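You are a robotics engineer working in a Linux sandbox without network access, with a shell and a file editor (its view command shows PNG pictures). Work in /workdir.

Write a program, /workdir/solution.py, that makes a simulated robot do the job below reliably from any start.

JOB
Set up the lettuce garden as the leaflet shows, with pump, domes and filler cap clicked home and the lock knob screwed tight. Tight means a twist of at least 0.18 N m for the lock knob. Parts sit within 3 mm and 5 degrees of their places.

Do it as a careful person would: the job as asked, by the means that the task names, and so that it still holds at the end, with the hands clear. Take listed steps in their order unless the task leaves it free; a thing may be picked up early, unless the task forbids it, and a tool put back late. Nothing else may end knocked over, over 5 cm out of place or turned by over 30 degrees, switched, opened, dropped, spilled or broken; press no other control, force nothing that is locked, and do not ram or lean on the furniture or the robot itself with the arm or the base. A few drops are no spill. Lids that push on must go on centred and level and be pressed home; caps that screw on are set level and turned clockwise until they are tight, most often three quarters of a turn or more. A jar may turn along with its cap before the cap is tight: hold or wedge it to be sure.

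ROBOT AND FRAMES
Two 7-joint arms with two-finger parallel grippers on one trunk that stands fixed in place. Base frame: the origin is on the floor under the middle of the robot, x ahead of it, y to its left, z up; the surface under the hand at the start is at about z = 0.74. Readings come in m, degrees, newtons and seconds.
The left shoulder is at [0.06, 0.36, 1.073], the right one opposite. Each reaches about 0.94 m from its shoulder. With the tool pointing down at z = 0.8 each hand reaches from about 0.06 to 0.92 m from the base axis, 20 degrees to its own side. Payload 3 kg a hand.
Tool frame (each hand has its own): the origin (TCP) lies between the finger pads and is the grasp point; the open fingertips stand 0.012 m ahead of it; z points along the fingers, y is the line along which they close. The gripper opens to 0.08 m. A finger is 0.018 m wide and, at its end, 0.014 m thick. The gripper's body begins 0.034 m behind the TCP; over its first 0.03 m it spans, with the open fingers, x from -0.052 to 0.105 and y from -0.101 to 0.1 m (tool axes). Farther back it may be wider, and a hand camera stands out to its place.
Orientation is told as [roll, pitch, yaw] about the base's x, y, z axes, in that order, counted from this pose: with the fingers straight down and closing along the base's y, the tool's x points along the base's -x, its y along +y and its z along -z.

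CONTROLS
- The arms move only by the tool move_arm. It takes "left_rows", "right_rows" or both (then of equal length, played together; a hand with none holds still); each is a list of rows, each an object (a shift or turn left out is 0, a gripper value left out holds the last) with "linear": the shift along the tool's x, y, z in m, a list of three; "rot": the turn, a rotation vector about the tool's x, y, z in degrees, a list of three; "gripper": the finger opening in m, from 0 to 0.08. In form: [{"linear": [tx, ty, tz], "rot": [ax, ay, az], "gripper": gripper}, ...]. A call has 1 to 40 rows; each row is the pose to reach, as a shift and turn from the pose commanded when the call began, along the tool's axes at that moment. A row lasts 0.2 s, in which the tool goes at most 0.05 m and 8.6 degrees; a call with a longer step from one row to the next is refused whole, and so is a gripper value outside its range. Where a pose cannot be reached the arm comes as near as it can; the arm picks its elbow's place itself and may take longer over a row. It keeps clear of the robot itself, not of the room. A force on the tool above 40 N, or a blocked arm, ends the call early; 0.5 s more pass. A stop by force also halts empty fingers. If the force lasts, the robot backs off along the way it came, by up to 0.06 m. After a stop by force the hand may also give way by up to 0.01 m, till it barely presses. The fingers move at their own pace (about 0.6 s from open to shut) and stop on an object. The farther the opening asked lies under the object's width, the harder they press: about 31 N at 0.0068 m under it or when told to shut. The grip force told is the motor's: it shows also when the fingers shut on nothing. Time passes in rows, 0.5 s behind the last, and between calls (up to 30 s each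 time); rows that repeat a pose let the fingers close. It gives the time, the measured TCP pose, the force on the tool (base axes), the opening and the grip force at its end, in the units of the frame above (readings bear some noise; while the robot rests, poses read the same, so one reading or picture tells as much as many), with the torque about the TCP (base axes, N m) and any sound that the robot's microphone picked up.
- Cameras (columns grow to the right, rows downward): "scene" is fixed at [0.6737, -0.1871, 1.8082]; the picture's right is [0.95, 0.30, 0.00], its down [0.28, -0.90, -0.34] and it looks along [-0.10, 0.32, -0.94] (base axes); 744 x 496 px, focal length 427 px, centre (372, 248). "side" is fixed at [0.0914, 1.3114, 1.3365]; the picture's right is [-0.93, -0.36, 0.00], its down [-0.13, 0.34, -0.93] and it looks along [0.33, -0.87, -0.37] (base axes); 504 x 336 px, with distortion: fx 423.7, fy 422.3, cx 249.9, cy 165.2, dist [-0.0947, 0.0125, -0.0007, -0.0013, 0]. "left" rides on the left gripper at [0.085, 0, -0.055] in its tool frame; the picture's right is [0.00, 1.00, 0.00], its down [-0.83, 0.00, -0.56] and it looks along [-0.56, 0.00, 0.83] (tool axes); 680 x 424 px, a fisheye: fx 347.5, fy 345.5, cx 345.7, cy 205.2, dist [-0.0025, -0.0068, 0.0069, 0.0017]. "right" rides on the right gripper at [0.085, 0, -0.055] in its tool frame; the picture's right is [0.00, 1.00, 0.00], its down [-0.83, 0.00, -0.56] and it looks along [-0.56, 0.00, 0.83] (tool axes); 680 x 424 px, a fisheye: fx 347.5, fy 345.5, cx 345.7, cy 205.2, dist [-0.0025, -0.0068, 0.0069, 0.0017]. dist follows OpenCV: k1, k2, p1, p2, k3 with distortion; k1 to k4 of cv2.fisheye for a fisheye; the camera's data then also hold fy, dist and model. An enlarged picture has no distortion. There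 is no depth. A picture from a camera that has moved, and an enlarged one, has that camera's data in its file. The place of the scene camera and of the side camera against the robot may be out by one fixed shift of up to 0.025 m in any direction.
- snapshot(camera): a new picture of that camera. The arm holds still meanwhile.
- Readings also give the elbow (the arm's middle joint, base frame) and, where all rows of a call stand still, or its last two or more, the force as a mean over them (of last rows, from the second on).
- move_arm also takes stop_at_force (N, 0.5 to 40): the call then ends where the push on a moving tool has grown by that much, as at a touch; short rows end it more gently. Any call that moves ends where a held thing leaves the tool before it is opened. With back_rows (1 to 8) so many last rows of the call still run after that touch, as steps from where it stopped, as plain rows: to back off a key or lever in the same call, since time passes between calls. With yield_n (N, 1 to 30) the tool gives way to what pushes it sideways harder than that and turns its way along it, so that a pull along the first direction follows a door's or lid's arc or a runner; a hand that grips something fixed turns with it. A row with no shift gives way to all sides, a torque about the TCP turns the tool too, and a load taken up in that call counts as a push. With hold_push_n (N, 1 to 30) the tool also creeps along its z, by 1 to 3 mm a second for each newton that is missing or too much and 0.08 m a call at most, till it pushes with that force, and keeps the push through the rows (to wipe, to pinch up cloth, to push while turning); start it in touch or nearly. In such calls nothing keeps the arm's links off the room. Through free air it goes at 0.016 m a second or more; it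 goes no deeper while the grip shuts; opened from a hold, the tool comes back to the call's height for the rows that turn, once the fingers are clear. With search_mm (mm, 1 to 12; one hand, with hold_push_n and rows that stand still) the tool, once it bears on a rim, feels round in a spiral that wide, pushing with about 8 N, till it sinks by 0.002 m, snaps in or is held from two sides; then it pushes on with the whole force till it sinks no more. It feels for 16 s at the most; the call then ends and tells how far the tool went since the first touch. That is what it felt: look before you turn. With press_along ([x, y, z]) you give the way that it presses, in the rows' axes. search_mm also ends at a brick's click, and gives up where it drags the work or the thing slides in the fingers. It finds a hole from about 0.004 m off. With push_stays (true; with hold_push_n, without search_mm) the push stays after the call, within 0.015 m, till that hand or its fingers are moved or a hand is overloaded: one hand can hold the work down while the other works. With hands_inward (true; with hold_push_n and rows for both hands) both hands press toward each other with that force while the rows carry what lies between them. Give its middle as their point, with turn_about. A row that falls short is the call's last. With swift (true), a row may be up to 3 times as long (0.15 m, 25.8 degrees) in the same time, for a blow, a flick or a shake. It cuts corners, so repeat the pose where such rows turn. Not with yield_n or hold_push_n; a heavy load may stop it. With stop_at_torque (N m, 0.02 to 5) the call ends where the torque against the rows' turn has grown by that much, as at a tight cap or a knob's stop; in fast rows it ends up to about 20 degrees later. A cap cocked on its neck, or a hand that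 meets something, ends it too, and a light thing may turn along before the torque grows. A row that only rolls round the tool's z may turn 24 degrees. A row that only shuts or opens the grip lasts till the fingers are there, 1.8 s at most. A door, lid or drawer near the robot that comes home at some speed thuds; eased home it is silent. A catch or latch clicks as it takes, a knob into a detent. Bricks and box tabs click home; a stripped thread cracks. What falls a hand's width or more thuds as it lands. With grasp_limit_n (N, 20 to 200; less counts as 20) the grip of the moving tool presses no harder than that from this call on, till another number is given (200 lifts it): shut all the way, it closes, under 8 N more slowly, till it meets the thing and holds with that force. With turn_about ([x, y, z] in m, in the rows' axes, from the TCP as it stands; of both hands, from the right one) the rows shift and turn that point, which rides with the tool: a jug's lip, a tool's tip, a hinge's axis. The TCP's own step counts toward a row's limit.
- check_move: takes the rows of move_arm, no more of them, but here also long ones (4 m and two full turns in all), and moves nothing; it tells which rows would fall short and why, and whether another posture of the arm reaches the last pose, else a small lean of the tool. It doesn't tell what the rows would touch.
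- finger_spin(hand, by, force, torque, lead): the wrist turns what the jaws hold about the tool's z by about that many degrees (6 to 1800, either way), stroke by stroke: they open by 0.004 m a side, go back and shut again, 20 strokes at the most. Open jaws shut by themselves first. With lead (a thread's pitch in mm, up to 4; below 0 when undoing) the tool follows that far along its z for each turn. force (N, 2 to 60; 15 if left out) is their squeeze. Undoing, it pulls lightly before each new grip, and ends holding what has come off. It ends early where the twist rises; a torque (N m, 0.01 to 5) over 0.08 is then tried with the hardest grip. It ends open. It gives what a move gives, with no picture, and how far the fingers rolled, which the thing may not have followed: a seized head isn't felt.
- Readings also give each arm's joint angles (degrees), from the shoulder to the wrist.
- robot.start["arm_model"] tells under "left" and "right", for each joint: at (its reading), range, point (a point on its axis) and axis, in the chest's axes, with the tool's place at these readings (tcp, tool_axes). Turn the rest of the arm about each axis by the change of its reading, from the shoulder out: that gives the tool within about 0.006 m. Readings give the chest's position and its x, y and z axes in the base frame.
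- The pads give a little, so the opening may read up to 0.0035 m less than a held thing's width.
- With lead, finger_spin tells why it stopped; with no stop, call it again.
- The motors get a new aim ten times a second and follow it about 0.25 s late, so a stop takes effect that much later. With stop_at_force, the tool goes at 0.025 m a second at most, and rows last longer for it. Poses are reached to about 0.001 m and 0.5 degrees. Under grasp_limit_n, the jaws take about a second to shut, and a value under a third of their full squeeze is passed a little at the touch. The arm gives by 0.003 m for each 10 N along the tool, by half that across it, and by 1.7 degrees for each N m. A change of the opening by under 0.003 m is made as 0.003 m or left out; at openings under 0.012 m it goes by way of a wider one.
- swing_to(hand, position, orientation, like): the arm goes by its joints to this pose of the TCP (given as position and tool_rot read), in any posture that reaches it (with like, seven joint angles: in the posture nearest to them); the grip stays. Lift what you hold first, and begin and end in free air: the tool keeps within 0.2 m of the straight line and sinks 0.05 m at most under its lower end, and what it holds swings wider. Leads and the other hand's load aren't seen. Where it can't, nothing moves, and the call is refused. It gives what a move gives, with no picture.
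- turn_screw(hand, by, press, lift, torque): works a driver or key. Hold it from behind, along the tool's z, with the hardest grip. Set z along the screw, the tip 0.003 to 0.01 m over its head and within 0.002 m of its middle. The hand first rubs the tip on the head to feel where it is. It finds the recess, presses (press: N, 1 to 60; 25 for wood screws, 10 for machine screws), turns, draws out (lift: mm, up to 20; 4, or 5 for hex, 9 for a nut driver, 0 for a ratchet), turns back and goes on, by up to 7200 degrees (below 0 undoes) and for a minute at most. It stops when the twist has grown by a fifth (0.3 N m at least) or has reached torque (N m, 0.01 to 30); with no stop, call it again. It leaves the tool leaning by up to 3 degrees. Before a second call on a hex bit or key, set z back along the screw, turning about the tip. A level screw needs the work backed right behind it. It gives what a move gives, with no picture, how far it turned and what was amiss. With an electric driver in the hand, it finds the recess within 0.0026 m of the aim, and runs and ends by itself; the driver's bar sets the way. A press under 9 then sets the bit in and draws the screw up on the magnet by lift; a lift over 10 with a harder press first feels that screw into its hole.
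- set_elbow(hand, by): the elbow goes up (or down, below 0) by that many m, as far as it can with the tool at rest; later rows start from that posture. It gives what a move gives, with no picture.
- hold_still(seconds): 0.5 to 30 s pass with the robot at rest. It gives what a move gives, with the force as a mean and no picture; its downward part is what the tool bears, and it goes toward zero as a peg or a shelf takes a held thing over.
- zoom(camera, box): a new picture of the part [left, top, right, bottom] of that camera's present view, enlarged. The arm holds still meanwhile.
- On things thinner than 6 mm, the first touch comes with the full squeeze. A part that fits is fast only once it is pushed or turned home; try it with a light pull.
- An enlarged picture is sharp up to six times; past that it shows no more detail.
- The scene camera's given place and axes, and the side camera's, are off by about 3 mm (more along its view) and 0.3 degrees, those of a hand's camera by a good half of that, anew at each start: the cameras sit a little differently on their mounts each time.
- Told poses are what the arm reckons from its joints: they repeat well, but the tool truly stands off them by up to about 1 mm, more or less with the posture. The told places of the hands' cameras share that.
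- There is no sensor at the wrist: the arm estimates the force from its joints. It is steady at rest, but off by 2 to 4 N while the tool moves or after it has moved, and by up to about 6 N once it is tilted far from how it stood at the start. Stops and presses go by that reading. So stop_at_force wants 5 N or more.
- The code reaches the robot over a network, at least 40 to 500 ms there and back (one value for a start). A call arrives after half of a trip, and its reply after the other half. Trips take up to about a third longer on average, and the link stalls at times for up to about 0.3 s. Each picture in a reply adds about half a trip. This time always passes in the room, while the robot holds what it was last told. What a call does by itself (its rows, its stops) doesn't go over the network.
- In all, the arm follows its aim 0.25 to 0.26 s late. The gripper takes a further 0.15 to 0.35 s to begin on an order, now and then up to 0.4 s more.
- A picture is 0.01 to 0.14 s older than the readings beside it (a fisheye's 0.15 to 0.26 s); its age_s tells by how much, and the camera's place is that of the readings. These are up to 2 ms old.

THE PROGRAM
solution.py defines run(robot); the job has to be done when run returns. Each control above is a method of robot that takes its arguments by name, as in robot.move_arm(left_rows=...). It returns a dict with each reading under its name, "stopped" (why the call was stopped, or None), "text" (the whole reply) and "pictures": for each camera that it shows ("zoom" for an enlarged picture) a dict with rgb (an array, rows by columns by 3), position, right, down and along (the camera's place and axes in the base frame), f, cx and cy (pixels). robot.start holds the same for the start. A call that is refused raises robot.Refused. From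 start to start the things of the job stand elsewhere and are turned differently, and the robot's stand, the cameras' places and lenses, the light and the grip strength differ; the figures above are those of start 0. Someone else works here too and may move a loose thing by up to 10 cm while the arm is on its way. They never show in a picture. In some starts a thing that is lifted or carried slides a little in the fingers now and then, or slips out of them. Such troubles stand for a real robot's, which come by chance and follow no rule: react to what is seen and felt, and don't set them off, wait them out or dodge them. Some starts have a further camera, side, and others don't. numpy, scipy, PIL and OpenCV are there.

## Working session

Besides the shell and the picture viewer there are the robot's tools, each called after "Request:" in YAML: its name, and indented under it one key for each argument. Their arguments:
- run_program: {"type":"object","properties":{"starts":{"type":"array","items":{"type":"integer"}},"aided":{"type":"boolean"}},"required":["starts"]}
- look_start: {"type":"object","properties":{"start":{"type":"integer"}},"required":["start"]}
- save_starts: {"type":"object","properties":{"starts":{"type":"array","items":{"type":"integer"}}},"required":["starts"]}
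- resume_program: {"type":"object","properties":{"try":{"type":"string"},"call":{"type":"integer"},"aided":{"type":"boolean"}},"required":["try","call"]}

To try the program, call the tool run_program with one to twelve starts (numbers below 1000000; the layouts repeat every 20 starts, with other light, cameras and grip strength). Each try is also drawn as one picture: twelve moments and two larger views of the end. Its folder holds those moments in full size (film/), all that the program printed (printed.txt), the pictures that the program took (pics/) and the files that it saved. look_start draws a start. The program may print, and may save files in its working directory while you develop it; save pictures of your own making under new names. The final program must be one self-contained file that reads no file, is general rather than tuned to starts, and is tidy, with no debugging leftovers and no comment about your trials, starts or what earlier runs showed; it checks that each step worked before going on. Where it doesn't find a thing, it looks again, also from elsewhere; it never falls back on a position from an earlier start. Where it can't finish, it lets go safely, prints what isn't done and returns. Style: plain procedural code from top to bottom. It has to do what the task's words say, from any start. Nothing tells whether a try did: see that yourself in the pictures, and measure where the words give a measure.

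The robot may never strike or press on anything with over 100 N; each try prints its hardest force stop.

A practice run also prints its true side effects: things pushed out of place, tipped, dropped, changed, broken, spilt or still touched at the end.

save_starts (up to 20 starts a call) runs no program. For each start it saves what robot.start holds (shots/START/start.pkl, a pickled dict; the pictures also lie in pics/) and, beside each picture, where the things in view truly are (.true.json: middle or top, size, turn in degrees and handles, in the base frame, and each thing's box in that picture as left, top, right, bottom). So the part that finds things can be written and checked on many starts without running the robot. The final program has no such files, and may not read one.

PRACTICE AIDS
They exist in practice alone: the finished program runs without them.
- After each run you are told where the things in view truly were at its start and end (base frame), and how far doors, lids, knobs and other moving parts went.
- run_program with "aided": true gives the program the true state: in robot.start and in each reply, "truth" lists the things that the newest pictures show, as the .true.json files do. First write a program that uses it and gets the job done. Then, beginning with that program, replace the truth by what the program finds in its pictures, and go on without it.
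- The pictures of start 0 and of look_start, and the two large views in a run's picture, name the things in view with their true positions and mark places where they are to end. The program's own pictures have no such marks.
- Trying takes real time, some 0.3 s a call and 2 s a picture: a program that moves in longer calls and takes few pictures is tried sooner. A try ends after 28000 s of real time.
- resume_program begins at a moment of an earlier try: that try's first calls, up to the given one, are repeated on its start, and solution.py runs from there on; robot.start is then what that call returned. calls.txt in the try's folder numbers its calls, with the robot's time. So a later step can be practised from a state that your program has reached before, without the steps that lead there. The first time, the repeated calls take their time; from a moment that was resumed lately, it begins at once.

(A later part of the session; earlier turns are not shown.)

```bash
cd /workdir && sed -n 420,800p solution.py
```

```text
CAMERA = frame([0.085, 0, -0.055], spin([0, -34.2, 0]) @ spin([0, 0, 90]))
WRIST_MIDDLE = {"left": -45.0, "right": 45.0}
WRIST_PLAY = 148.0
ARM_SPAN = 0.703
ARM_LINKS = np.array([0.3266, 0.3928])
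WRIST_OFFSET = 0.088
WRIST = np.array([0, 0, -0.207])


def command(name, **arguments):
    try:
        state.reading = getattr(state.robot, name)(**arguments)
    except state.robot.Refused as refusal:
        raise Trouble(f"the robot refused a call: {refusal}") from None
    state.heard += " ".join(text for text in state.reading["text"].splitlines() if text.startswith("heard"))
    return state.reading


def tool(hand):
    return frame(state.reading[hand + "_position"], euler(*state.reading[hand + "_tool_rot"]) @ TOOL_DOWN)


def opening(hand):
    return state.reading[hand + "_grip_width"]


def borne(hand):
    """The downward force on the tool."""
    return -state.reading[hand + "_wrist_force"][2]


def pointing_down(position, yaw, pitch=0.0):
    return frame(position, euler(0, pitch, yaw) @ TOOL_DOWN)


def shoulder(hand):
    start = state.robot.start
    return np.array(start["chest position"]) + start["arm_model"][hand]["point"][0]


def bearing(hand, position):
    return heading(position - shoulder(hand))


def wrist_angles(hand, pose):
    """Roll, pitch and yaw of a tool pose, with the yaw unwound into the wrist's range."""
    angles = Rotation.from_matrix(pose[:3, :3] @ TOOL_DOWN).as_euler("xyz", degrees=True)
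    middle = bearing(hand, pose[:3, 3]) + WRIST_MIDDLE[hand]
    angles[2] = middle + wrapped(angles[2] - middle)
    return angles


def overreach(hand, pose):
    """How far the wrist would lie beyond the arm's comfortable span."""
    wrist = carry(pose, WRIST) - shoulder(hand)
    axial = wrist @ pose[:3, 2]
    return np.hypot(axial, norm(wrist - axial * pose[:3, 2]) - WRIST_OFFSET) - ARM_SPAN


def reachable(hand, pose):
    twist = wrist_angles(hand, pose)[2] - bearing(hand, pose[:3, 3]) - WRIST_MIDDLE[hand]
    return overreach(hand, pose) <= 0 and abs(twist) <= WRIST_PLAY


def within_reach(hand, pose):
    """The pose, drawn toward the shoulder as far as is needed to reach it."""
    inward = unit((shoulder(hand) - pose[:3, 3]) * [1, 1, 0])
    while overreach(hand, pose) > 0:
        pose = frame(pose[:3, 3] + inward * 0.004, pose[:3, :3])
    return pose


def row(start, pose):
    step = inv(start) @ pose
    return {"linear": step[:3, 3].tolist(), "rot": Rotation.from_matrix(step[:3, :3]).as_rotvec(degrees=True).tolist()}


def course(hand, start, goal, pace):
    """Poses on the straight way between two poses, eased at both ends, with the wrist turning the way it can go."""
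    here, there = wrist_angles(hand, start), wrist_angles(hand, goal)
    shift, turn = goal[:3, 3] - start[:3, 3], there - here
    count = int(np.ceil(max(norm(shift) / pace, norm(turn) / 7.5, 1)))
    weights = np.r_[0.4, np.ones(count), 0.4] if count > 1 else np.ones(1)
    return [frame(start[:3, 3] + shift * share, euler(*(here + turn * share)) @ TOOL_DOWN)
            for share in np.cumsum(weights) / weights.sum()]


def move(hand, goal, pace=0.04, gripper=None, **options):
    """A straight move, pace metres to a row. Tells why it was stopped, or None."""
    for _ in range(4):
        start = tool(hand)
        poses = course(hand, start, goal, pace)
        poses, rest = (poses, []) if len(poses) <= 24 else (poses[:22], poses[22:])
        rows = [row(start, pose) for pose in poses]
        if gripper is not None:
            rows[0]["gripper"] = gripper
        stopped = command("move_arm", **{hand + "_rows": rows}, **options)["stopped"]
        if stopped or not rest:
            return stopped


def arm_angles(hand, pose):
    """With the elbow straight up: the arm's bearing and the slopes of its two links, in radians."""
    wrist = carry(pose, WRIST) - shoulder(hand)
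    out, up = norm(wrist[:2]) - WRIST_OFFSET, wrist[2]
    span = min(np.hypot(out, up), ARM_SPAN)
    bends = np.arccos((ARM_LINKS ** 2 + span ** 2 - ARM_LINKS[::-1] ** 2) / (2 * ARM_LINKS * span))
    return np.r_[np.arctan2(wrist[1], wrist[0]), np.arctan2(up, out) + bends * [1, -1]]


def arc(hand, start, goal):
    """Poses on the way that a swing takes."""
    ends = [np.r_[arm_angles(hand, pose), wrist_angles(hand, pose)] for pose in (start, goal)]
    for ahead, *slopes, roll, pitch, yaw in np.linspace(*ends, 20):
        out, up = ARM_LINKS @ np.cos(slopes) + WRIST_OFFSET, ARM_LINKS @ np.sin(slopes)
        wrist = shoulder(hand) + [out * np.cos(ahead), out * np.sin(ahead), up]
        yield frame(wrist, euler(roll, pitch, yaw) @ TOOL_DOWN) @ frame(-WRIST)


def swing(hand, goal):
    """Goes by the joints, so that the elbow stays upright and clear of what stands beside the robot."""
    ahead, upper, fore = np.degrees(arm_angles(hand, goal))
    roll, pitch, yaw = wrist_angles(hand, goal)
    side = np.sign(WRIST_MIDDLE[hand])
    like = np.array([side * ahead, 75.4 - upper, 0, 26.7 + upper - fore, 0, 77.9 + fore, side * (ahead - yaw)])
    try:
        return command("swing_to", hand=hand, position=goal[:3, 3].tolist(), like=like.tolist(),
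                       orientation=np.array([roll, pitch, wrapped(yaw)]).tolist())["stopped"]
    except Trouble:
        return move(hand, goal)


def set_fingers(hand, width, **options):
    return command("move_arm", **{hand + "_rows": [{"gripper": width}]}, **options)


def look(hand, points, margin):
    """An enlarged picture from the hand's camera that shows the points and a margin round them."""
    command("hold_still", seconds=0.5)
    lens = state.robot.start["pictures"][hand]
    height, width = lens["rgb"].shape[:2]
    seen = carry(inv(tool(hand) @ CAMERA), np.atleast_2d(points))
    off_axis = np.arctan2(norm(seen[:, :2], axis=1), seen[:, 2])[:, None]
    pixels = [lens["cx"], lens["cy"]] + unit(seen[:, :2]) * off_axis * lens["f"]
    spread = np.arctan(margin / norm(seen, axis=1))[:, None] * lens["f"]
    low, high = (pixels - spread).min(0), (pixels + spread).max(0)
    half = np.clip((high - low).max() / 2, 45, height / 2)
    centre = np.clip((low + high) / 2, half, [width - half, height - half])
    box = [int(edge) for edge in np.r_[centre - half, centre + half]]
    picture = state.robot.zoom(camera=hand, box=box)["pictures"]["zoom"]
    axes = Rotation.from_matrix(np.array([picture["right"], picture["down"], picture["along"]]).T).as_matrix()
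    pose = frame(tool(hand)[:3, 3], axes @ CAMERA[:3, :3].T)
    state.pictures += 1
    return NS(number=state.pictures, tool=pose, camera=pose @ state.mount.get(hand, CAMERA), opening=opening(hand),
              aim=np.atleast_2d(points).mean(0), radius=margin, rgb=picture["rgb"], f=picture["f"],
              centre=np.array([picture["cx"], picture["cy"]]))


def viewpoint(hand, point, distance, yaw, pitch=0.0):
    """The tool pose from which the camera sees a point clear of the fingers."""
    turn = euler(0, pitch, yaw) @ TOOL_DOWN
    sight = turn @ np.array([-0.4, 0, 0.917])
    return within_reach(hand, frame(point - sight * distance - turn @ CAMERA[:3, 3], turn))


# ---------------------------------------------------------------- finding

def ring(radius, z):
    return [(radius * np.cos(a), radius * np.sin(a), z) for a in np.arange(8) * np.pi / 4]


def looks(colours, radius, top, period=0, middle=(0, 0), foot=0, witnesses=0, extra=0.0, crisp=0.45):
    """How a standing part looks, in mm and degrees.

    colours tells where which colours show. period is the turn after which the outline repeats (0 if it is round)
    and foot how much of it a holder may hide. witnesses is how many views have to agree on a part that has no
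    colour of its own, extra how much better it has to score because other things resemble it, and crisp the least
    quality of a true fit from close by.
    """
    return NS(colours=colours, radius=radius, top=top, period=period, middle=np.array([*middle, 0]) * MM, foot=foot,
              witnesses=witnesses, extra=extra, crisp=crisp)


LOOKS = {
    "base": looks({"pale": ring(40, 85)}, 120, 85, period=180, crisp=0.38),
    "deck": looks({"green": ring(20, 0)}, 115, 20, period=180),
    "hood": looks({"green": ring(6, 27)}, 110, 27, period=180, middle=(0, -74.2)),
    "post": looks({"any": [(0, 0, 100)]}, 20, 231, period=90, foot=32, witnesses=2, extra=0.12),
    "cap": looks({"orange": ring(4, 24) + ring(11, 10)}, 15, 24),
    "gauge": looks({"blue": ring(3, 82)}, 10, 84, foot=28),
    "knob": looks({"green": ring(9, 26)}, 15, 26, crisp=0.42),
    "pump": looks({"dark": ring(9, 36)}, 22, 48, period=180, extra=0.08, crisp=0.6),
    "basket": looks({"dark": ring(15, 52)}, 19, 55, foot=12),
    "plug": looks({"brown": ring(9, 55), "leafy": ring(3, 70)}, 12, 70, foot=12, crisp=0.38),
    "dome": looks({"clear": ring(9, 28)}, 18, 36, crisp=0.38),
}
COUNTS = {"basket": 4, "plug": 4, "dome": 4}
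FLOORS = {"base": TABLE, "deck": TRAY + 6 * MM}
LARGE = ("base", "deck", "hood")
TELLTALES = {
    "base": [block(14.1, 14.1, 80, 85, *SOCKET), *rectangle(11.3, 11.3, 85, *SOCKET)],
    "deck": [block(30, 50, -6, 0, drawn=False), bore(6.12, -6, 0, *GAUGE_HOLE), bore(10.8, -6, 0, *CAP_HOLE)],
    "hood": [block(16.2, 16.2, 14, 19), *rectangle(6.1, 6.1, 19)],
}


def ramp(values, none, full):
    return np.clip((values - none) / (full - none), 0, 1).astype(np.float32)


def colour_map(view, colour):
    """How well each pixel matches a colour, from 0 to 1, whatever the light."""
    tones = np.log(cv2.GaussianBlur(view.rgb.astype(np.float32), (0, 0), 1.5) + 10)
    red, green, blue = np.moveaxis(tones, 2, 0)

    def backdrop(channel):
        small = cv2.resize(channel, None, fx=0.125, fy=0.125, interpolation=cv2.INTER_AREA)
        span = 2 * int(min(4.5 * pixels_per_mm(view, view.camera[:3, 3] * [1, 1, 0] + UP * TRAY), 20)) + 1
        return cv2.resize(median_filter(small, span), channel.shape[::-1])

    return {
        "green": lambda: ramp(green - np.maximum(red, blue), 0.08, 0.2),
        "leafy": lambda: ramp(green - blue, 0.15, 0.35) * ramp(green - red, -0.12, -0.02),
        "orange": lambda: ramp(red - green, 0.2, 0.35) * ramp(red - blue, 0.6, 0.85),
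        "blue": lambda: ramp(blue - red, 0.2, 0.4) * ramp(green - red, 0.05, 0.2),
        "brown": lambda: ramp(red - blue, 0.05, 0.25) * ramp(np.percentile(red, 75) - red, 0.1, 0.4),
        "dark": lambda: ramp(np.percentile(blue, 85) - tones.max(2), 0.15, 0.5),
        "pale": lambda: ramp(red - blue, 0.45, 0.3) * ramp((red + blue) / 2 - green, 0.08, 0.04)
                        * ramp(green - np.maximum(red, blue), 0.15, 0.08) * ramp(green, 4.0, 4.4),
        "clear": lambda: ramp(green - red - backdrop(green - red), 0.02, 0.08)
                         * ramp(green - np.maximum(red, blue), 0.2, 0.1),
        "any": lambda: np.ones_like(red),
    }[colour]().astype(np.float16)


def colour_share(view, kind, middles):
    """How well the part's colours show if it stands with its middle at these points, from 0 to 1."""
    def shows(colour, points):
        pixels = project(view, points)
        inside = in_picture(view, pixels)
        columns, rows = (pixels.T * inside).round().astype(int)
        return cached(view, colour_map, colour)[rows, columns].astype(float) * inside

    shares = [sum(shows(colour, middles + mark) for mark in np.array(marks) * MM) / len(marks)
              for colour, marks in LOOKS[kind].colours.items()]
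    return np.minimum(shares[0], 3 * shares[-1])


def sketch(shape, spacing):
    """The shape without the printed lines that a search this coarse cannot tell apart."""
    return [piece for piece in shape if spacing < 1.6 * MM or not getattr(piece, "printed", False)]


def home_in(view, shape, pose, spacing, axes, pivot, turn, others=()):
    """Searches ever more finely round a pose: along the first two axes, and turned about the third."""
    grid = np.array([a * axes[0] + b * axes[1] for a in range(-3, 4) for b in range(-3, 4)])
    while spacing > 0.5 * MM:
        step = max(1.5 * spacing / MM, 7 / pixels_per_mm(view, pivot))
        points, ways = visible_outline(view, sketch(shape, spacing), pose, step, others)
        turned = [frame(pivot, spin(axes[2] * turn * k)) @ frame(-pivot) @ pose
                  for k in (range(-2, 3) if turn else [0])]
        scores = np.array([support(view, points, ways, each, grid * spacing, spacing) for each in turned])
        which, where = np.unravel_index((scores - 0.002 * norm(grid, axis=1)).argmax(), scores.shape)
        pose, pivot = frame(grid[where] * spacing) @ turned[which], pivot + grid[where] * spacing
        spacing, turn = spacing / 2, turn / 2
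    return pose


def middle_of(kind, pose):
    return carry(pose, LOOKS[kind].middle)


def half_turned(kind, pose):
    return pose @ upright(2 * LOOKS[kind].middle, 180)


def lookalikes(kind, pose):
    """The poses that a coarse search cannot tell from this one."""
    if kind in TELLTALES:
        return [pose, half_turned(kind, pose)]
    return [pose @ offset(yaw=yaw) for yaw in np.arange(0, 180 if kind == "pump" else 1, 22.5)]


def holder(kind, pose):
    return [([block(13, 13, 0, LOOKS[kind].foot)], pose)] if LOOKS[kind].foot else []


def sighting(view, kind, pose, spacing, others=()):
    """Pins down a standing part near a pose, and rates how sure that is and how much of it shows."""
    part, shape, foot = LOOKS[kind], SHAPES[kind], holder(kind, pose)
    turn = np.degrees(spacing / MM / part.radius) if part.period else 0
    pose = home_in(view, shape, pose, spacing, np.eye(3), middle_of(kind, pose), turn, [*others, *foot])
    found = fit([view], shape, pose, [2, 2, 0.3, 0.01, 0.01, 2 if part.period else 0.01], [*others, *foot], FINE)
    colour = colour_share(view, kind, middle_of(kind, found.pose)[None])[0]
    whole, _ = visible_outline(view, shape, pose, part.radius / 8, foot)
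    shown = carry(pose, whole)
    shown = in_picture(view, project(view, shown)) & unhidden(view, shown, [(s, p, 0) for s, p in others])
    return NS(pose=found.pose, quality=found.quality, score=found.quality * min(1, 0.2 + colour),
              shown=shown.sum() / (len(shown) + 1))


def scan(view, kind, spots, spacing):
    """How well a view bears out a standing part with its middle at each of the spots, and at which yaw."""
    part, shape = LOOKS[kind], sketch(SHAPES[kind], spacing)
    shares, scores, yaws = colour_share(view, kind, spots), np.zeros(len(spots)), np.zeros(len(spots))
    tiles = np.floor(spots[:, :2] / 0.07) @ [1, 100] * (kind not in LARGE)
    for tile in np.unique(tiles[shares > 0.4]):
        members = np.flatnonzero((tiles == tile) & (shares > 0.4))
        middle = spots[members].mean(0)
        for turns, yaw in enumerate(np.arange(0, max(part.period, 1), 5 if kind in LARGE else 22.5)):
            pose = upright(middle, yaw) @ frame(-part.middle)
            if turns == 0 or kind not in LARGE:
                seen_from = upright([*view.camera[:2, 3], middle[2]]) if kind in LARGE else pose
                points, ways = visible_outline(view, shape, seen_from, 1.5 * spacing / MM)
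            rated = support(view, points, ways, pose, spots[members] - middle, spacing) * (1 + shares[members])
            yaws[members[rated > scores[members]]] = yaw
            scores[members] = np.maximum(scores[members], rated)
    return scores, yaws


def hunt(views, kind, floor, known):
    """Yields the likeliest poses of a part that stands at a height, clear of the known things. All views vote."""
    part = LOOKS[kind]
    spacing = np.clip(part.radius / 6, 2, 7) * MM
    bounds = np.array([view.aim[:2] + side * min(1.2 * view.radius, 0.26) for view in views for side in (-1, 1)])
    lines = map(np.arange, bounds.min(0), bounds.max(0), [spacing] * 2)
    spots = np.stack(np.meshgrid(*lines, floor), axis=-1, dtype=np.float32)[:, :, 0]
    votes, voters, top, yaws, witness = np.zeros((5, *spots.shape[:2]), np.float32)
    for index, view in enumerate(views):
        seen = norm(spots - view.aim, axis=-1) < 1.6 * view.radius
        seen[seen] = in_picture(view, project(view, spots[seen] + UP * min(part.top, 100) * MM), 15)
        scores, turns = np.zeros((2, *seen.shape), np.float32)
        scores[seen], turns[seen] = scan(view, kind, spots[seen], spacing)
        votes, voters = votes + maximum_filter(scores, 3) * seen, voters + seen
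        yaws[scores > top], witness[scores > top], top = turns[scores > top], index, np.maximum(scores, top)
    votes = votes / np.maximum(voters + 0.3, part.witnesses) + 0.1 * top
    if part.witnesses:
        votes -= 0.9 * median_filter(votes, 11)
    for thing in known:
        votes[covers(thing, spots)] = 0
    while votes.max() > 0.1:
        peak = np.unravel_index(votes.argmax(), votes.shape)
        pose = upright(spots[peak], yaws[peak]) @ frame(-part.middle)
        yield sighting(views[int(witness[peak])], kind, pose, spacing).pose
        votes[norm(spots - spots[peak], axis=-1) < min(1.5 * part.radius, 40) * MM] = 0


def covers(thing, points, margin=0.0):
    """Whether points lie within a thing's outline as seen from above."""
    inside = (carry(inv(thing.pose), points) - LOOKS[thing.kind].middle)[..., :2] / MM
    half = {"base": (105, 60), "deck": (101, 56), "hood": (100, 45)}.get(thing.kind)
    if half:
        return (abs(inside) < np.add(half, margin)).all(-1)
    return norm(inside, axis=-1) < LOOKS[thing.kind].radius + margin


def neighbours(things, point, radius=0.1):
    return [(SHAPES[thing.kind], thing.pose) for thing in things if covers(thing, point, radius / MM)]


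def rating(views, kind, pose, known):
    """A part at a pose, scored by all views that show the place; proof tells how well its telltale features show."""
    middle = middle_of(kind, pose) + UP * min(LOOKS[kind].top, 100) * MM
    views = [view for view in views if in_picture(view, project(view, middle), 15)]
    checks = [sighting(view, kind, pose, 1.5 * MM, neighbours(known, middle)) for view in views]
    weights = np.array([check.shown for check in checks]) ** 3
    proof = sum(weight * fit([view], TELLTALES[kind], check.pose, [0.1] * 3 + [0.01] * 3, reaches=(1,)).quality
                for view, check, weight in zip(views, checks, weights) if kind in TELLTALES)
    score = weights @ [check.score for check in checks] / max(weights.sum() + 0.1, LOOKS[kind].witnesses)
    if checks:
        pose = max(checks, key=lambda check: check.score * check.shown).pose
    return NS(kind=kind, pose=pose, host=None, seat=None, sure=True, doubts=0, score=score, proof=proof)


def stocktake(views, kind, floor, count, known, bar):
    """Up to count standing parts of a kind, clear of the known things, that the views agree on."""
    rated, found = [], []
    for pose in islice(hunt(views, kind, floor, known), 6 if kind in LARGE else 40 if LOOKS[kind].witnesses else 20):
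        ratings = [rating(views, kind, each, known) for each in lookalikes(kind, pose)]
        rated.append(max(ratings, key=lambda each: (each.proof, each.score)))
```

```bash
cd /workdir && sed -n 800,1160p solution.py
```

```text
        rated.append(max(ratings, key=lambda each: (each.proof, each.score)))
        if sum(each.score > 0.6 for each in rated[:-1]) >= count:
            break
    for thing in sorted(rated, key=lambda each: -each.score):
        taken = any(covers(other, middle_of(kind, thing.pose), 5) for other in known + found)
        if len(found) < count and thing.score > bar + LOOKS[kind].extra and not taken:
            found.append(thing)
    return found

# ---------------------------------------------------------------- planning

def handling(grip, width, entry, push, squeeze=30, yaws=range(0, 360, 15), symmetry=15, leans=(0, 12, -12, 24, -24),
             short=0.0, slack=4.0, clicks=False, peek=None):
    """How a part is handled, in mm, newtons and degrees.

    grip is where the fingers take it and width how wide it is there. entry is how far it travels from the rim of
    its place to its seat, short how much of that it slides by itself because the fingers cannot follow, and
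    slack how much higher than its seat it may seem to be when it is home.
    A part that hides its place is first held aside: peek is the place's x and y in the tool's axes and the height.
    """
    return NS(grip=np.array(grip) * MM, width=width * MM, entry=entry * MM, push=push, squeeze=squeeze, yaws=yaws,
              symmetry=symmetry, leans=leans, short=short * MM, slack=slack * MM, flat=len(yaws) <= 4, clicks=clicks,
              peek=peek)


HANDLING = {
    "pump": handling((0, 0, 50.8), 8, 10, 25, squeeze=60, symmetry=180, leans=(0,), clicks=True),
    "deck": handling((0, 0, 16), 43.5, 6, 8, squeeze=60, yaws=(90, 270), symmetry=360, leans=(0, 10, 20),
                     slack=2, peek=(80, 0, 100)),
    "cap": handling((0, 0, 25), 16, 7, 22, squeeze=50, clicks=True),
    "gauge": handling((0, 0, 74), 14, 55, 6),
    "basket": handling((0, 0, 54.5), 38, 40, 6),
    "plug": handling((0, 0, 60), 22.5, 51, 0, squeeze=20, short=5),
    "dome": handling((0, 0, 24), 36.3, 3, 20, squeeze=25, clicks=True),
    "post": handling((0, 0, 199), 18, 60, 10, squeeze=60, yaws=range(0, 360, 90), symmetry=90, leans=(0, 12, 24, 33)),
    "hood": handling((0, -71.3, 26), 22, 30.5, 8, squeeze=60, yaws=(270, 90), symmetry=360, leans=(0, 10, 20),
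                     peek=(65, 40, 55)),
    "knob": handling((0, 0, 24), 29.6, 5.5, 5, leans=(0,)),
}
PARKING = {"left": [0.38, 0.42, 1.13], "right": [0.38, -0.38, 1.13]}
PASSING_LEANS = (0, 12, 24, 33)
GAPE = 14 * MM
DANGLE = 45 * MM
DECK_ROLL, DECK_PITCH = -5.0, 2.5
HOOD_SAG = 3.3
KNOB_TRAVEL = 6
KNOB_TWIST = 0.3
ATTEMPTS = 7
HAND_CORNERS = np.array([[x, y, piece.high[2]] for piece in HAND_BODY for x in (piece.low[0], piece.high[0])
                         for y in (piece.low[1], piece.high[1])]) * MM
FOREARM = [box([-50, -120, -65], [250, 120, 300])]
SIGHT_LINE = [box([0, -12, -60], [40, 12, -15])]


def all_but(*left_out):
    return [thing for thing in state.things if not any(thing is each for each in left_out)]


def obstacles(*left_out):
    return np.vstack([np.empty((0, 3)), *[carry(thing.pose, HULLS[thing.kind]) for thing in all_but(*left_out)]])


def room(shape, pose, points):
    """The distance from a shape to the nearest of the points, in mm."""
    return -depth_in(shape, carry(inv(pose), points) / MM).max(initial=-100)


def clearance(hand, pose, width, points):
    """The room round the fingers, the hand and the forearm at a tool pose, in mm."""
    points = points[norm(points - pose[:3, 3], axis=1) < 0.4]
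    wrist = upright(carry(pose, WRIST), bearing(hand, pose[:3, 3]) + 180)
    return min(room(HAND_BODY + fingers(width), pose, points), room(FOREARM, wrist, points),
               (carry(pose, HAND_CORNERS)[:, 2].min() - TRAY - 8 * MM) / MM)


def grip_pose(kind, pose, yaw, lean):
    return pose @ pointing_down(HANDLING[kind].grip, yaw, lean)


def effort(hand, pose, headroom, width, points):
    """How awkward a tool pose is; infinite if it or the way up from it is out of reach, or if it has no room."""
    if not (reachable(hand, pose) and reachable(hand, raised(pose, headroom))):
        return np.inf
    free = clearance(hand, pose, width, points)
    if free < 1:
        return np.inf
    forward = carry(pose, HAND_CORNERS)[:, 0].max() - pose[0, 3]
    blind = room(SIGHT_LINE, pose, points) < 0
    return 100 / min(free, 25) + 40 * forward + 30 * abs(pose[1, 3] - shoulder(hand)[1]) + 40 * blind


def best_way(thing, start, goal, leans=()):
    """The easiest way for one hand to take a thing from one pose to another, or None."""
    kind, how, points = thing.kind, HANDLING[thing.kind], obstacles(thing)
    easiest = None
    for hand in HANDS:
        for lean in leans or how.leans:
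            if easiest and easiest.effort < abs(lean) + 20:
                continue
            ends = []
            for pose, headroom, gape in ((start, 0.1, GAPE), (goal, how.entry + 0.03, GAPE / 2)):
                poses = {yaw: grip_pose(kind, pose, yaw, lean) for yaw in how.yaws}
                ends.append([(yaw, effort(hand, at, headroom, how.width + gape, points), wrist_angles(hand, at)[2])
                             for yaw, at in poses.items()])
            for yaw, taking, first in ends[0]:
                for last_yaw, setting, last in ends[1]:
                    total = taking + setting + abs(lean) + abs(last - first) / 40
                    if (yaw - last_yaw) % how.symmetry == 0 and total < (easiest.effort if easiest else np.inf):
                        easiest = NS(hand=hand, yaw=yaw, lean=lean, turn=last_yaw - yaw, effort=total)
    return easiest


# ---------------------------------------------------------------- getting about and looking round

SURVEY_LANES = {"left": (0.44, 0.17), "right": (-0.33, -0.08)}
SURVEY_ROUNDS = [(0.42, [((0.50, 0.71), 0.22, 0, 14), ((0.68,), 0.34, 0, -10)]),
                 (0.39, [((0.50, 0.75), 0.26, 30, 5)]),
                 (0.34, [((0.46, 0.66), 0.26, -25, 20)])]
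SEEKING_VIEWS = [(0, 14), (30, -5), (-30, 5), (70, 20)]
CALIBRATION_VIEWS = [(0.24, 0, 0), (0.30, 0, 25), (0.36, 40, 0), (0.24, 90, 0), (0.24, 150, 0)]


def the(kind):
    return next(thing for thing in state.things if thing.kind == kind)


def in_garden(thing):
    return thing.kind == "base" or thing.host is not None


def hiding(thing, *left_out):
    return neighbours(all_but(thing, *left_out), middle_of(thing.kind, thing.pose))


def landmark():
    """The part by which the garden is best found."""
    return next(thing for kind in ("hood", "deck", "base") for thing in filter(in_garden, state.things)
                if thing.kind == kind)


def relocate(thing, pose):
    """Notes a thing's new pose; a part of the garden takes the whole garden along."""
    if in_garden(thing):
        turn = heading((pose @ inv(thing.pose))[:, 0])
        change = upright(pose[:3, 3] * [1, 1, 0], turn) @ frame(thing.pose[:3, 3] * [-1, -1, 0])
        for part in filter(in_garden, all_but(thing)):
            part.pose = change @ part.pose
    thing.pose, thing.sure = pose, True


def confirm(thing, found):
    """Demands a good fit; a little less so of a thing that has been looked for and found again."""
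    if found.quality < LOOKS[thing.kind].crisp * max(1 - 0.12 * thing.doubts, 0.6):
        thing.doubts += 1
        (landmark() if in_garden(thing) else thing).sure = False
        raise Trouble(f"the {thing.kind} is not where it was")


def carrying(hand):
    return state.load if state.load and state.load.hand == hand else None


def is_held(load):
    return abs(opening(load.hand) - load.opening) < 3 * MM


def go(hand, goal, by=move, **options):
    """A move that has to come to its end, with the load still in its grip."""
    stopped = by(hand, goal, **options)
    if carrying(hand) and not is_held(state.load):
        raise Trouble(f"the {state.load.thing.kind} has slipped")
    if stopped:
        raise Trouble(f"the {hand} arm was stopped: {stopped}")


def travel(hand, goal):
    """Goes up, across at the lowest height that has room for the hand and its load, and down. Empty fingers open."""
    start, load = tool(hand), carrying(hand)
    points = obstacles(state.load and state.load.thing)

    def roomy(pose):
        return (clearance(hand, pose, opening(hand), points) > 22
                and (not load or room(SHAPES[load.thing.kind], pose @ load.hold, points) > 22))

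    for height in max(start[2, 3], goal[2, 3]) + np.arange(0, 0.32, 0.02):
        first, last = (within_reach(hand, raised(pose, height - pose[2, 3])) for pose in (start, goal))
        if all(roomy(pose) for pose in [*arc(hand, first, last), *course(hand, first, last, 0.03)]):
            break
    if height > start[2, 3] + 0.002:
        go(hand, first)
    go(hand, last, by=swing)
    if height > goal[2, 3] + 0.002 or not load and opening(hand) < 0.075:
        go(hand, goal, gripper=None if load else 0.08)


def park(hand):
    if norm(tool(hand)[:3, 3] - PARKING[hand]) > 0.02:
        travel(hand, pointing_down(PARKING[hand], 0))


def glance(hand, point, radius, distance, inward, pitch):
    """A picture of what lies round a point, with the hand turned inward and pitched by so many degrees."""
    park(HANDS[hand == "left"])
    travel(hand, viewpoint(hand, point, distance, inward * np.sign(WRIST_MIDDLE[hand]), pitch))
    return look(hand, point, radius)


def views_of(hand, thing):
    """Pictures of a thing from three sides."""
    hull = carry(thing.pose, HULLS[thing.kind])
    middle, size = (hull.min(0) + hull.max(0)) / 2, norm(np.ptp(hull, axis=0)) / 2
    return [glance(hand, middle, size + 0.005, 0.2 + size, *side) for side in SEEKING_VIEWS[:3]]


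def lacking():
    counts = {kind: COUNTS.get(kind, 1) - sum(thing.kind == kind for thing in state.things) for kind in LOOKS}
    return {kind: count for kind, count in counts.items() if count}


def survey():
    """Looks over the whole table, and again from other sides, until every part is found."""
    views = []
    for bar, sweeps in SURVEY_ROUNDS:
        for hand, (outer, inner) in SURVEY_LANES.items():
            for ahead, radius, inward, pitch in sweeps:
                for spot in [(x, outer, TABLE) for x in ahead] + [(x, inner, TABLE) for x in ahead[::-1]]:
                    views.append(glance(hand, np.array(spot), radius, 0.52, inward, pitch))
        for kind, count in lacking().items():
            state.things += stocktake(views, kind, FLOORS.get(kind, TRAY), count, state.things, bar)
        if not lacking():
            return
    raise Impasse("not found: " + ", ".join(lacking()))


def seek(thing):
    """Looks for a thing round its last known place. If a loose one is not there, all loose ones are forgotten."""
    kind, middle, views = thing.kind, middle_of(thing.kind, thing.pose), []
    hand = min((each for each in HANDS if not carrying(each)), key=lambda each: norm(shoulder(each) - middle))
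    floor = thing.pose[2, 3] if in_garden(thing) else FLOORS.get(kind, TRAY)
    within = in_garden(thing) or kind == "pump" and covers(the("base"), middle)
    known = [other for other in all_but(thing, state.load and state.load.thing) if not (within and in_garden(other))]
    size, bar = (LOOKS[kind].radius + LOOKS[kind].top / 2) * MM, 0.35 if in_garden(thing) else 0.42
    for inward, pitch in SEEKING_VIEWS:
        views.append(glance(hand, np.array([*middle[:2], floor]), 0.11 + size, 0.33 + size, inward, pitch))
        for found in stocktake(views, kind, floor, 1, known, bar) if len(views) > 1 else []:
            reversed_garden = in_garden(thing) and kind == "deck" and found.pose[:, 0] @ thing.pose[:, 0] < 0
            return relocate(thing, half_turned(kind, found.pose) if reversed_garden else found.pose)
    if in_garden(thing):
        raise Trouble("the garden was not found")
    state.things = [each for each in state.things if in_garden(each) or state.load and state.load.thing is each]


def fit_mount(views, deck, depth):
    """Fits the deck and the camera's mount, from a first guess that lies depth mm along the tool from the told one.

    Each view alone shows the deck shifted by the camera's sideways offset, which turns with the hand.
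    """
    for view in views:
        view.camera = view.tool @ offset(z=depth) @ CAMERA
    alone = [sighting(view, "deck", deck.pose, 3 * MM, hiding(deck)).pose for view in views]
    terms = np.vstack([np.c_[np.eye(2), -view.tool[:2, :2]] for view in views])
    x, y, *aside = np.linalg.lstsq(terms, np.ravel([(pose - deck.pose)[:2, 3] for pose in alone]), rcond=None)[0]
    for view in views:
        view.camera = view.tool @ frame([*aside, depth * MM]) @ CAMERA
    start = frame(deck.pose[:3, 3] + [x, y, 0], alone[0][:3, :3])
    return fit(views, SHAPES["deck"], start, [4, 4, 1, 0.3, 0.3, 2], hiding(deck), mount_leeway=[2] * 3 + [0.2] * 3)


def calibrate(hand):
    """Finds how a hand's camera truly sits, from pictures of the deck taken from several sides."""
    deck = the("deck")
    views = [glance(hand, deck.pose[:3, 3], 0.12, *each) for each in CALIBRATION_VIEWS]
    found = best(fit_mount(views, deck, depth) for depth in np.linspace(-5, 5, 5))
    confirm(deck, found)
    state.mount[hand] = found.mount
    relocate(deck, found.pose)


# ---------------------------------------------------------------- handling

def look_at(hand, kind, pose):
    return look(hand, carry(pose, HULLS[kind]), 0.01)


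def standing_leeway(kind, shift, tilt):
    return [shift, shift, shift, tilt, tilt, 1 if LOOKS[kind].period else 0.01]


def square_up(view, pose, others):
    """The post looks much the same at neighbouring yaws, so each of them is fitted in turn."""
    starts = [home_in(view, SHAPES["post"], pose @ offset(yaw=yaw), 1.2 * MM, np.eye(3), pose[:3, 3], 0, others)
              for yaw in range(-21, 22, 3)]
    return best(fit([view], SHAPES["post"], start, [1, 1, 1, 0.05, 0.05, 0.7], others, FINE) for start in starts)


def pick(thing, way):
    """Looks at a part from above and again from between the fingers, grips it and lifts it off.

    Fingertips that have come to rest on the pump's body are eased off it before they shut.
    """
    hand, kind, how = way.hand, thing.kind, HANDLING[thing.kind]

    def grip(height):
        return raised(grip_pose(kind, thing.pose, way.yaw, way.lean), height)

    park(HANDS[hand == "left"])
    travel(hand, grip(0.12 if kind in LARGE else 0.065))
    views = [look_at(hand, kind, thing.pose)]
    found = sighting(views[0], kind, thing.pose, 2.5 * MM, hiding(thing))
    if kind == "post":
        found = square_up(views[0], found.pose, hiding(thing) + holder(kind, found.pose))
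    confirm(thing, found)
    thing.pose, thing.sure = found.pose, False
    go(hand, grip(0.04), pace=0.02, gripper=how.width + GAPE)
    go(hand, grip(0.006), pace=0.005, stop_at_force=8)
    views.append(look_at(hand, kind, thing.pose))
    others = hiding(thing) + holder(kind, thing.pose)
    found = fit(views, SHAPES[kind], thing.pose, standing_leeway(kind, 1.5, 0.05), others)
    close = fit(views[1:], SHAPES[kind], found.pose, standing_leeway(kind, 0.3, 0.05), others, FINE)
    confirm(thing, close)
    thing.pose = found.pose
    stopped = move(hand, grip(0), pace=0.002, stop_at_force=6)
    resting = tool(hand)[2, 3] - grip(0)[2, 3]
    if kind == "pump" and resting > MM and not stopped:
        move(hand, raised(tool(hand), resting))
    astray = carry(inv(tool(hand)), grip(0)[:3, 3])
    set_fingers(hand, 0, grasp_limit_n=how.squeeze)
    hold = frame(astray * [1, 0, 1]) @ inv(grip_pose(kind, np.eye(4), way.yaw, way.lean))
    load = NS(thing=thing, hand=hand, hold=hold, opening=how.width - MM, turn=way.turn, origin=thing.pose, misses=0)
    if norm(astray) > 4 * MM or not is_held(load):
        raise Trouble(f"the {kind} was not gripped")
    state.load, thing.sure, unladen = load, True, borne(hand)
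    if not LOOKS[kind].foot:
        state.vacant.append(middle_of(kind, thing.pose) - UP * (FLOORS.get(kind, TRAY) - TRAY))
    go(hand, raised(tool(hand), (LOOKS[kind].foot + 12) * MM), pace=0.012)
    if kind == "post" and borne(hand) > max(unladen + 5, 4.5):
        go(hand, grip(0), pace=0.004)
        state.load, thing.sure = None, False
        raise Trouble("the post stuck in its holder")


def measure_hold(load):
    """Measures how the load lies in the fingers, where it may have slid or swung."""
    kind, how = load.thing.kind, HANDLING[load.thing.kind]
    view = look_at(load.hand, kind, tool(load.hand) @ load.hold)
    shape = SHAPES[kind]
    twist = 2 if kind == "pump" else 0.3 if how.flat else 0.01
    lever = norm(HULLS[kind] - how.grip, axis=1).max()
    roll, tilt = (0.01, 0.01) if kind == "knob" else (0.3, np.degrees(2 * MM / lever))
    kept = fit([view], shape, view.tool @ load.hold, [0.3, 0.3, 0.3, roll, tilt / 5, twist], (), FINE, view.tool)
    starts = [home_in(view, shape, view.tool @ frame([0, 0, 0.003], spin([0, 3 * k * tilt, 0])) @ load.hold, 2 * MM,
                      view.tool[:3, [0, 2, 1]].T, view.tool[:3, 3], tilt) for k in range(-2, 3)]
    slid = best(fit([view], shape, start, [1, 0.3, 1, roll, tilt, twist], (), FINE, view.tool) for start in starts)
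    found = slid if slid.quality > kept.quality + 0.12 else kept
    if not is_held(load):
        raise Trouble(f"the {kind} has left the fingers")
    load.hold = inv(view.tool) @ found.pose
    return found.quality


def nominal(thing):
```

```bash
cd /workdir && sed -n '1160,$p' solution.py
```

```text
def nominal(thing):
    """The pose of a part of the garden, level and at the height that its seat gives it."""
    height = TABLE if thing.kind == "base" else nominal(thing.host)[2, 3] + thing.seat[2, 3]
    return upright([*thing.pose[:2, 3], height], heading(thing.pose[:, 0]))


def pin_down(hand, base):
    """Measures the bare base from three sides, one of which may be dazzled.

    A fit may take one edge of the rim for the other, so both are tried.
    """
    views, leeway = views_of(hand, base), [2, 2, 0.15, 0.03, 0.03, 1]
    found = sighting(views[0], "base", nominal(base), 2 * MM, hiding(base))
    found = fit(views, SHAPES["base"], found.pose, leeway, hiding(base))
    for _ in range(2):
        found = best(fit(views, SHAPES["base"], start, leeway, hiding(base), FINE) for start in around(found.pose, RIM))
    confirm(base, NS(quality=min(found.merit, 2 * found.quality)))
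    relocate(base, found.pose)


def measure_host(load, host, point):
    """Measures the part that is to take the load, most closely round a point. The deck is a guide to the base."""
    kind, shape, deck = host.kind, SHAPES[host.kind], the("deck")
    radii = [0.035] if kind not in LARGE else [0.11] if load.thing is deck else [0.11, 0.035]
    views = [look(load.hand, point, radius) for radius in radii]
    held = [(SHAPES[load.thing.kind], tool(load.hand) @ load.hold)]
    if kind == "base" and in_garden(deck):
        found = sighting(views[0], "deck", nominal(deck), 2 * MM, hiding(deck, load.thing) + held)
        confirm(deck, found)
        relocate(deck, found.pose)
    others = hiding(host, load.thing) + held
    pose, tilt = (host.pose, 1.5) if kind == "hood" else (nominal(host), 0.3 if kind == "post" else 0.03)
    leeway = [2, 2, 0.15, tilt, tilt, 1 if LOOKS[kind].period else 0.01]

    def bettered(found, starts, reaches):
        other = best(fit(views, shape, start, leeway, others, reaches, frame(point)) for start in starts)
        return other if other.quality > found.quality + 0.1 else found

    found = fit(views, shape, pose, leeway, others, FINE if landmark().kind == "base" else WIDE, frame(point))
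    if kind != "base":
        found = bettered(found, [home_in(views[0], shape, pose, 2 * MM, np.eye(3), point, kind in LARGE, others)], WIDE)
    if kind != "base" and found.quality < 0.65:
        found = bettered(found, around(pose, 3) + around(pose, 6), WIDE)
        found = bettered(found, around(found.pose, 1.2), FINE)
    confirm(host, found)
    relocate(host, found.pose)


def line_up(load, host, seat):
    """Hovers by the place, measures the load and its host, and gives the tool pose that seats the load.

    A host that was hard to make out is looked at from higher up.
    """
    kind, how = load.thing.kind, HANDLING[load.thing.kind]

    def seated():
        place = host.pose @ seat @ offset(yaw=load.turn)
        return upright(place[:3, 3], heading(place[:, 0])) @ inv(load.hold)

    hover = within_reach(load.hand, raised(seated(), how.entry + 0.025 + 0.01 * min(host.doubts, 3)))
    if how.peek:
        x, y, height = np.array(how.peek) * MM
        shifts = [(host.pose @ seat)[:3, 3] - carry(seated(), [x, side * y, 0.03]) for side in (1, -1)]
        asides = [frame(shift * [1, 1, 0] + UP * height) @ seated() for shift in shifts]
        hover = within_reach(load.hand, min(asides, key=lambda pose: overreach(load.hand, pose)))
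    park(HANDS[load.hand == "left"])
    travel(load.hand, hover)
    if measure_hold(load) < 0.3:
        raise Trouble(f"the {kind} lies askew in the fingers")
    measure_host(load, host, (host.pose @ seat)[:3, 3] + UP * how.entry * (kind != "hood"))
    return seated()


def press(hand, force, shift=(0, 0, 0), **options):
    down, aside = (np.array([-UP, shift]) @ tool(hand)[:3, :3]).tolist()
    command("move_arm", **{hand + "_rows": [{"linear": aside}] * 8}, hold_push_n=force, press_along=down, **options)


def tip_in(load, goal):
    """Lowers the deck into the tank by one corner and levels it against the end wall, then against the side wall."""
    hand, corner = load.hand, load.hold @ frame(SHAPES["deck"][0].high * MM) @ offset(z=-6)

    def tipped(x, y, z, roll=DECK_ROLL, pitch=DECK_PITCH):
        return goal @ corner @ offset(x, y, z) @ frame(turn=spin([roll, pitch, 0])) @ inv(corner)

    def sink(pose, **options):
        move(hand, pose, **options)
        if tool(hand)[2, 3] > pose[2, 3] + 1.8 * MM:
            raise Trouble("the deck caught on the rim")

    go(hand, tipped(-2, -2.5, 20), pace=0.02)
    go(hand, tipped(-2, -2.5, 9), pace=0.004, stop_at_force=8)
    sink(tipped(-2, -2.5, 1.5), pace=0.0015, stop_at_force=6)
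    go(hand, tipped(1.5, -2.5, 1.5), pace=0.001)
    sink(tipped(1.2, -2.5, 1.5, pitch=0), pace=0.001, stop_at_force=15)
    go(hand, tipped(0.8, 2, 1.5, pitch=0), pace=0.001)
    move(hand, tipped(0.8, 1.4, 0.5, roll=0, pitch=0), pace=0.001, stop_at_force=15)
    press(hand, HANDLING["deck"].push)
    measure_hold(load)
    lying = tool(hand) @ load.hold
    if angle_between(lying[:3, 2], UP) > 1.5 or abs((lying - goal @ load.hold)[2, 3]) > 2.5 * MM:
        raise Trouble("the deck did not come to rest on its seat")


def insert(load, host, goal):
    """Feels the load into its place and presses it home. A basket that the press has dragged aside is slid back."""
    hand, kind, how = load.hand, load.thing.kind, HANDLING[load.thing.kind]

    def left():
        return tool(hand)[2, 3] - goal[2, 3]

    go(hand, raised(goal, how.entry + 0.015), pace=0.02)
    go(hand, raised(goal, how.entry + 0.003), pace=0.004, stop_at_force=8)
    state.heard = ""
    stopped = move(hand, raised(goal, max(how.entry - 0.006, how.short)), pace=0.0015, stop_at_force=6)
    if stopped and is_held(load) and left() > how.entry - 0.0015 and kind not in ("dome", "knob"):
        press(hand, max(how.push, 8), search_mm=4)
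        shift = frame((tool(hand) - goal)[:3, 3] * [1, 1, 0])
        goal = shift @ goal
        relocate(host, shift @ host.pose)
    if left() > how.short + 0.002 and how.entry > 0.012:
        move(hand, raised(goal, how.short + 0.001), pace=0.003, stop_at_force=8)
    for force in (how.push, 30) if how.clicks else (how.push,):
        if force and is_held(load) and left() < how.short + max(how.entry / 2, 0.01):
            press(hand, force)
        if "snap" in state.heard:
            break
    if how.clicks and "snap" not in state.heard:
        raise Trouble(f"the {kind} did not click home")
    if not how.clicks and not -6 * MM < left() - how.short < max(how.slack, how.entry / 6):
        raise Trouble(f"the {kind} did not come to rest on its seat")
    if kind == "dome":
        press(hand, 5, shift=(goal - tool(hand))[:3, 3] * [1, 1, 0])


def screw_down(hand):
    """Turns the knob until a fresh grip gets it no farther; one that binds early is taken off again."""
    start, rolled, stops = tool(hand), 0, 0
    for _ in range(8):
        reply = command("finger_spin", hand=hand, by=1440, force=20, torque=KNOB_TWIST, lead=1.0)
        rolled += reply["fingers rolled"]
        stops = stops + 1 if "twist" in (reply["stopped"] or "") else 0
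        if stops > 1 and reply["fingers rolled"] < 45:
            break
        if tool(hand)[2, 3] > start[2, 3] + MM:
            set_fingers(hand, HANDLING["knob"].width + GAPE)
            move(hand, raised(start, -KNOB_TRAVEL * MM / 2), pace=0.002, stop_at_force=6)
    else:
        raise Impasse("the knob did not come tight")
    if rolled < 1400:
        command("finger_spin", hand=hand, by=-rolled - 400, force=30, lead=-1.0)
        raise Trouble("the knob bound before it was down")


def let_go(load):
    """Opens the fingers as wide as the neighbours allow, since a part may cling to a finger that stays close."""
    hand, points = load.hand, obstacles(load.thing)
    *wide, narrow = HANDLING[load.thing.kind].width + GAPE * np.array([1, 0.75, 0.5])
    set_fingers(hand, next((width for width in wide if room(fingers(width), tool(hand), points) > 2), narrow))


def draw_away(hand):
    """Lifts the fingers off a part, and opens them further as soon as they are above its neighbours."""
    go(hand, raised(tool(hand), 0.028), pace=0.02)
    set_fingers(hand, min(0.08, opening(hand) + GAPE))
    go(hand, raised(tool(hand), 0.032), pace=0.02)


def settled(views, thing):
    """The best fit to a part in or above its place, and whether one that gives no click stands proud of its seat."""
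    kind, how, shape, others, fits = thing.kind, HANDLING[thing.kind], SHAPES[thing.kind], hiding(thing), []
    leeway = standing_leeway(kind, 1, 1.5 if kind in LARGE else 0.2)
    for height in [0] if how.clicks else np.arange(0, min(how.entry, 0.02), 0.004):
        pose = raised(thing.pose, height)
        for start in (pose, home_in(views[-1], shape, pose, 1.2 * MM, np.eye(3), pose[:3, 3], kind in LARGE, others)):
            found = fit(views, shape, start, leeway, others)
            found.proud = not how.clicks and (middle_of(kind, found.pose) - middle_of(kind, thing.pose))[2] > how.slack
            fits.append(found)
    return max(fits, key=lambda each: each.quality - 0.1 * each.proud)


def inspect(hand, thing):
    """Draws the hand away from a part that it has let go, and checks that the part has stayed all the way down."""
    kind, bar = thing.kind, 0.45 if thing.kind in LARGE else 0.2
    views = [] if HANDLING[kind].clicks else [look_at(hand, kind, thing.pose)]
    draw_away(hand)
    found = settled([*views, look_at(hand, kind, thing.pose)], thing)
    if found.proud or found.quality < bar + 0.05:
        found = settled(views_of(hand, thing), thing)
        found.quality = max(found.quality, found.merit / 2)
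    if found.proud or found.quality < bar:
        thing.host, thing.pose, thing.sure = None, found.pose, found.quality >= bar
        raise Trouble(f"the {kind} does not sit in its place")
    if kind in LARGE:
        relocate(thing, found.pose)


def place(load, host, seat):
    """Seats the load and lets it go. A look shows that it is home, or the twist that the knob is."""
    hand, thing, kind = load.hand, load.thing, load.thing.kind
    goal = line_up(load, host, seat)
    if kind == "deck":
        tip_in(load, goal)
    else:
        insert(load, host, goal)
    if kind == "knob":
        screw_down(hand)
    else:
        let_go(load)
    state.load, thing.host, thing.seat = None, host, seat
    thing.pose = host.pose @ seat @ frame(turn=spin([HOOD_SAG * (kind == "hood"), 0, 0]))
    if kind == "knob":
        draw_away(hand)
    else:
        inspect(hand, thing)
    return thing


def put_down(load, spot):
    """Stands the load on the table or in its holder, and lets it go."""
    hand, kind = load.hand, load.thing.kind
    park(HANDS[hand == "left"])
    travel(hand, raised(spot @ inv(load.hold), 0.02 + LOOKS[kind].foot * MM))
    measure_hold(load)
    goal = upright(spot[:3, 3], heading(spot[:, 0])) @ inv(load.hold)
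    go(hand, raised(goal, 0.01 + LOOKS[kind].foot * MM), pace=0.01)
    move(hand, raised(goal, -0.005), pace=0.002, stop_at_force=6)
    if LOOKS[kind].foot and tool(hand)[2, 3] > goal[2, 3] + 0.005:
        press(hand, 8, search_mm=4)
    set_fingers(hand, HANDLING[kind].width + GAPE)
    state.load, load.thing.pose = None, spot
    draw_away(hand)


def fetch(thing, way):
    if way.hand not in state.mount:
        calibrate(way.hand)
    if landmark().kind == "base":
        pin_down(way.hand, landmark())
    pick(thing, way)


def pass_on(thing, goal):
    """Stands a part on a vacant spot from which it gets to its place in one more move, or else in two."""
    spots = [upright(spot) for spot in sorted(state.vacant, key=lambda each: abs(each[1] - goal[1, 3]))
             if not any(covers(other, spot, LOOKS[thing.kind].radius + 5) for other in state.things)]
    handy = [spot for spot in spots if best_way(thing, spot, goal)]
    onward = (spot for spot in spots if any(best_way(thing, spot, other, PASSING_LEANS) for other in handy))
    for spot in chain(handy, onward):
        way = best_way(thing, thing.pose, spot, PASSING_LEANS)
        if way:
            fetch(thing, way)
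            return put_down(state.load, spot @ offset(yaw=way.turn))
    raise Impasse(f"the hands cannot bring the {thing.kind} to its place")


def take(kind, goal):
    """Picks up the part of this kind that is easiest to bring to the goal pose."""
    loose = [thing for thing in state.things if thing.kind == kind and not in_garden(thing)]
    loose = [thing for thing in loose if apart(thing.pose, goal) < 0.01] or loose
    for _ in range(3):
        ways = [(thing, way) for thing in loose for way in [best_way(thing, thing.pose, goal)] if way]
        if ways:
            return fetch(*min(ways, key=lambda each: each[1].effort))
        pass_on(min(loose, key=lambda thing: apart(thing.pose, goal)), goal)
    raise Trouble(f"no hand reaches both the {kind} and its place")


# ---------------------------------------------------------------- the job

def lower_back(load):
    """Lowers a load that has slipped and hangs by its tip to where it stood, until it touches."""
    hand, gripped = load.hand, load.origin @ inv(load.hold)
    if apart(tool(hand), gripped) > 3 * MM:
        load.opening, load.hold = opening(hand), frame([0, 0, DANGLE]) @ load.hold
        travel(hand, raised(gripped, DANGLE + (LOOKS[load.thing.kind].foot + 12) * MM))
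    move(hand, gripped, pace=0.004, stop_at_force=5)


def back_off():
    """Draws the hands up and away from the work, and notes a load that has been lost."""
    load = state.load
    if load and not is_held(load):
        if opening(load.hand) > 1.5 * MM and state.reading[load.hand + "_grip_force"] > 10:
            lower_back(load)
        lost = tool(load.hand) @ load.hold
        load.thing.pose = upright([*lost[:2, 3], FLOORS.get(load.thing.kind, TRAY)], heading(lost[:, 0]))
        load.thing.sure, state.load = False, None
    for hand in HANDS:
        if not carrying(hand):
            set_fingers(hand, min(0.08, opening(hand) + GAPE))
        if tool(hand)[2, 3] < PARKING[hand][2] - 0.01:
            move(hand, raised(tool(hand), 0.07), pace=0.008, stop_at_force=20)


def recover():
    back_off()
    if state.load:
        state.load.misses += 1
        if state.load.misses > 2 or landmark().kind == "base":
            state.load.thing.sure = False
            put_down(state.load, state.load.origin)
    while doubted := [thing for thing in state.things if not thing.sure]:
        seek(doubted[0])


def install(kind, host, seat):
    """Brings a part of this kind into its seat on the host, with a fresh look after whatever goes wrong."""
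    for attempt in range(ATTEMPTS):
        try:
            if attempt:
                recover()
            if lacking():
                survey()
            if not state.load:
                take(kind, raised(host.pose @ seat, HANDLING[kind].short))
            thing = place(state.load, host, seat)
            state.done.append(kind)
            return thing
        except Trouble as trouble:
            print(f"At the {kind}: {trouble}.")
    raise Impasse(f"the {kind} could not be set in its place")


def assemble():
    base = the("base")
    install("pump", base, offset(z=5))
    deck = install("deck", base, offset(z=85))
    install("cap", deck, offset(*CAP_HOLE, -7))
    install("gauge", deck, offset(*GAUGE_HOLE, -55))
    baskets = [install("basket", deck, offset(*hole, -40)) for hole in BASKET_HOLES]
    for basket in baskets:
        install("plug", basket, offset(z=4))
    for basket in baskets:
        install("dome", basket, offset(z=52))
    post = install("post", base, offset(*SOCKET, 25))
    hood = install("hood", post, offset(z=200))
    install("knob", hood, offset(z=19 + KNOB_TRAVEL))


def leave():
    """Puts back what is still held and takes both hands clear."""
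    back_off()
    if state.load:
        put_down(state.load, state.load.origin)
    for hand in HANDS:
        park(hand)


def run(robot):
    state.robot, state.reading = robot, robot.start
    try:
        for hand in HANDS:
            park(hand)
        survey()
        assemble()
        print("The lettuce garden is set up.")
    except (Trouble, Impasse) as trouble:
        undone = [kind for kind in HANDLING if state.done.count(kind) < COUNTS.get(kind, 1)]
        print(f"Stopped: {trouble}. Not done: {', '.join(undone)}.")
    try:
        leave()
    except Trouble as trouble:
        print(f"The hands could not be taken clear: {trouble}.")
```

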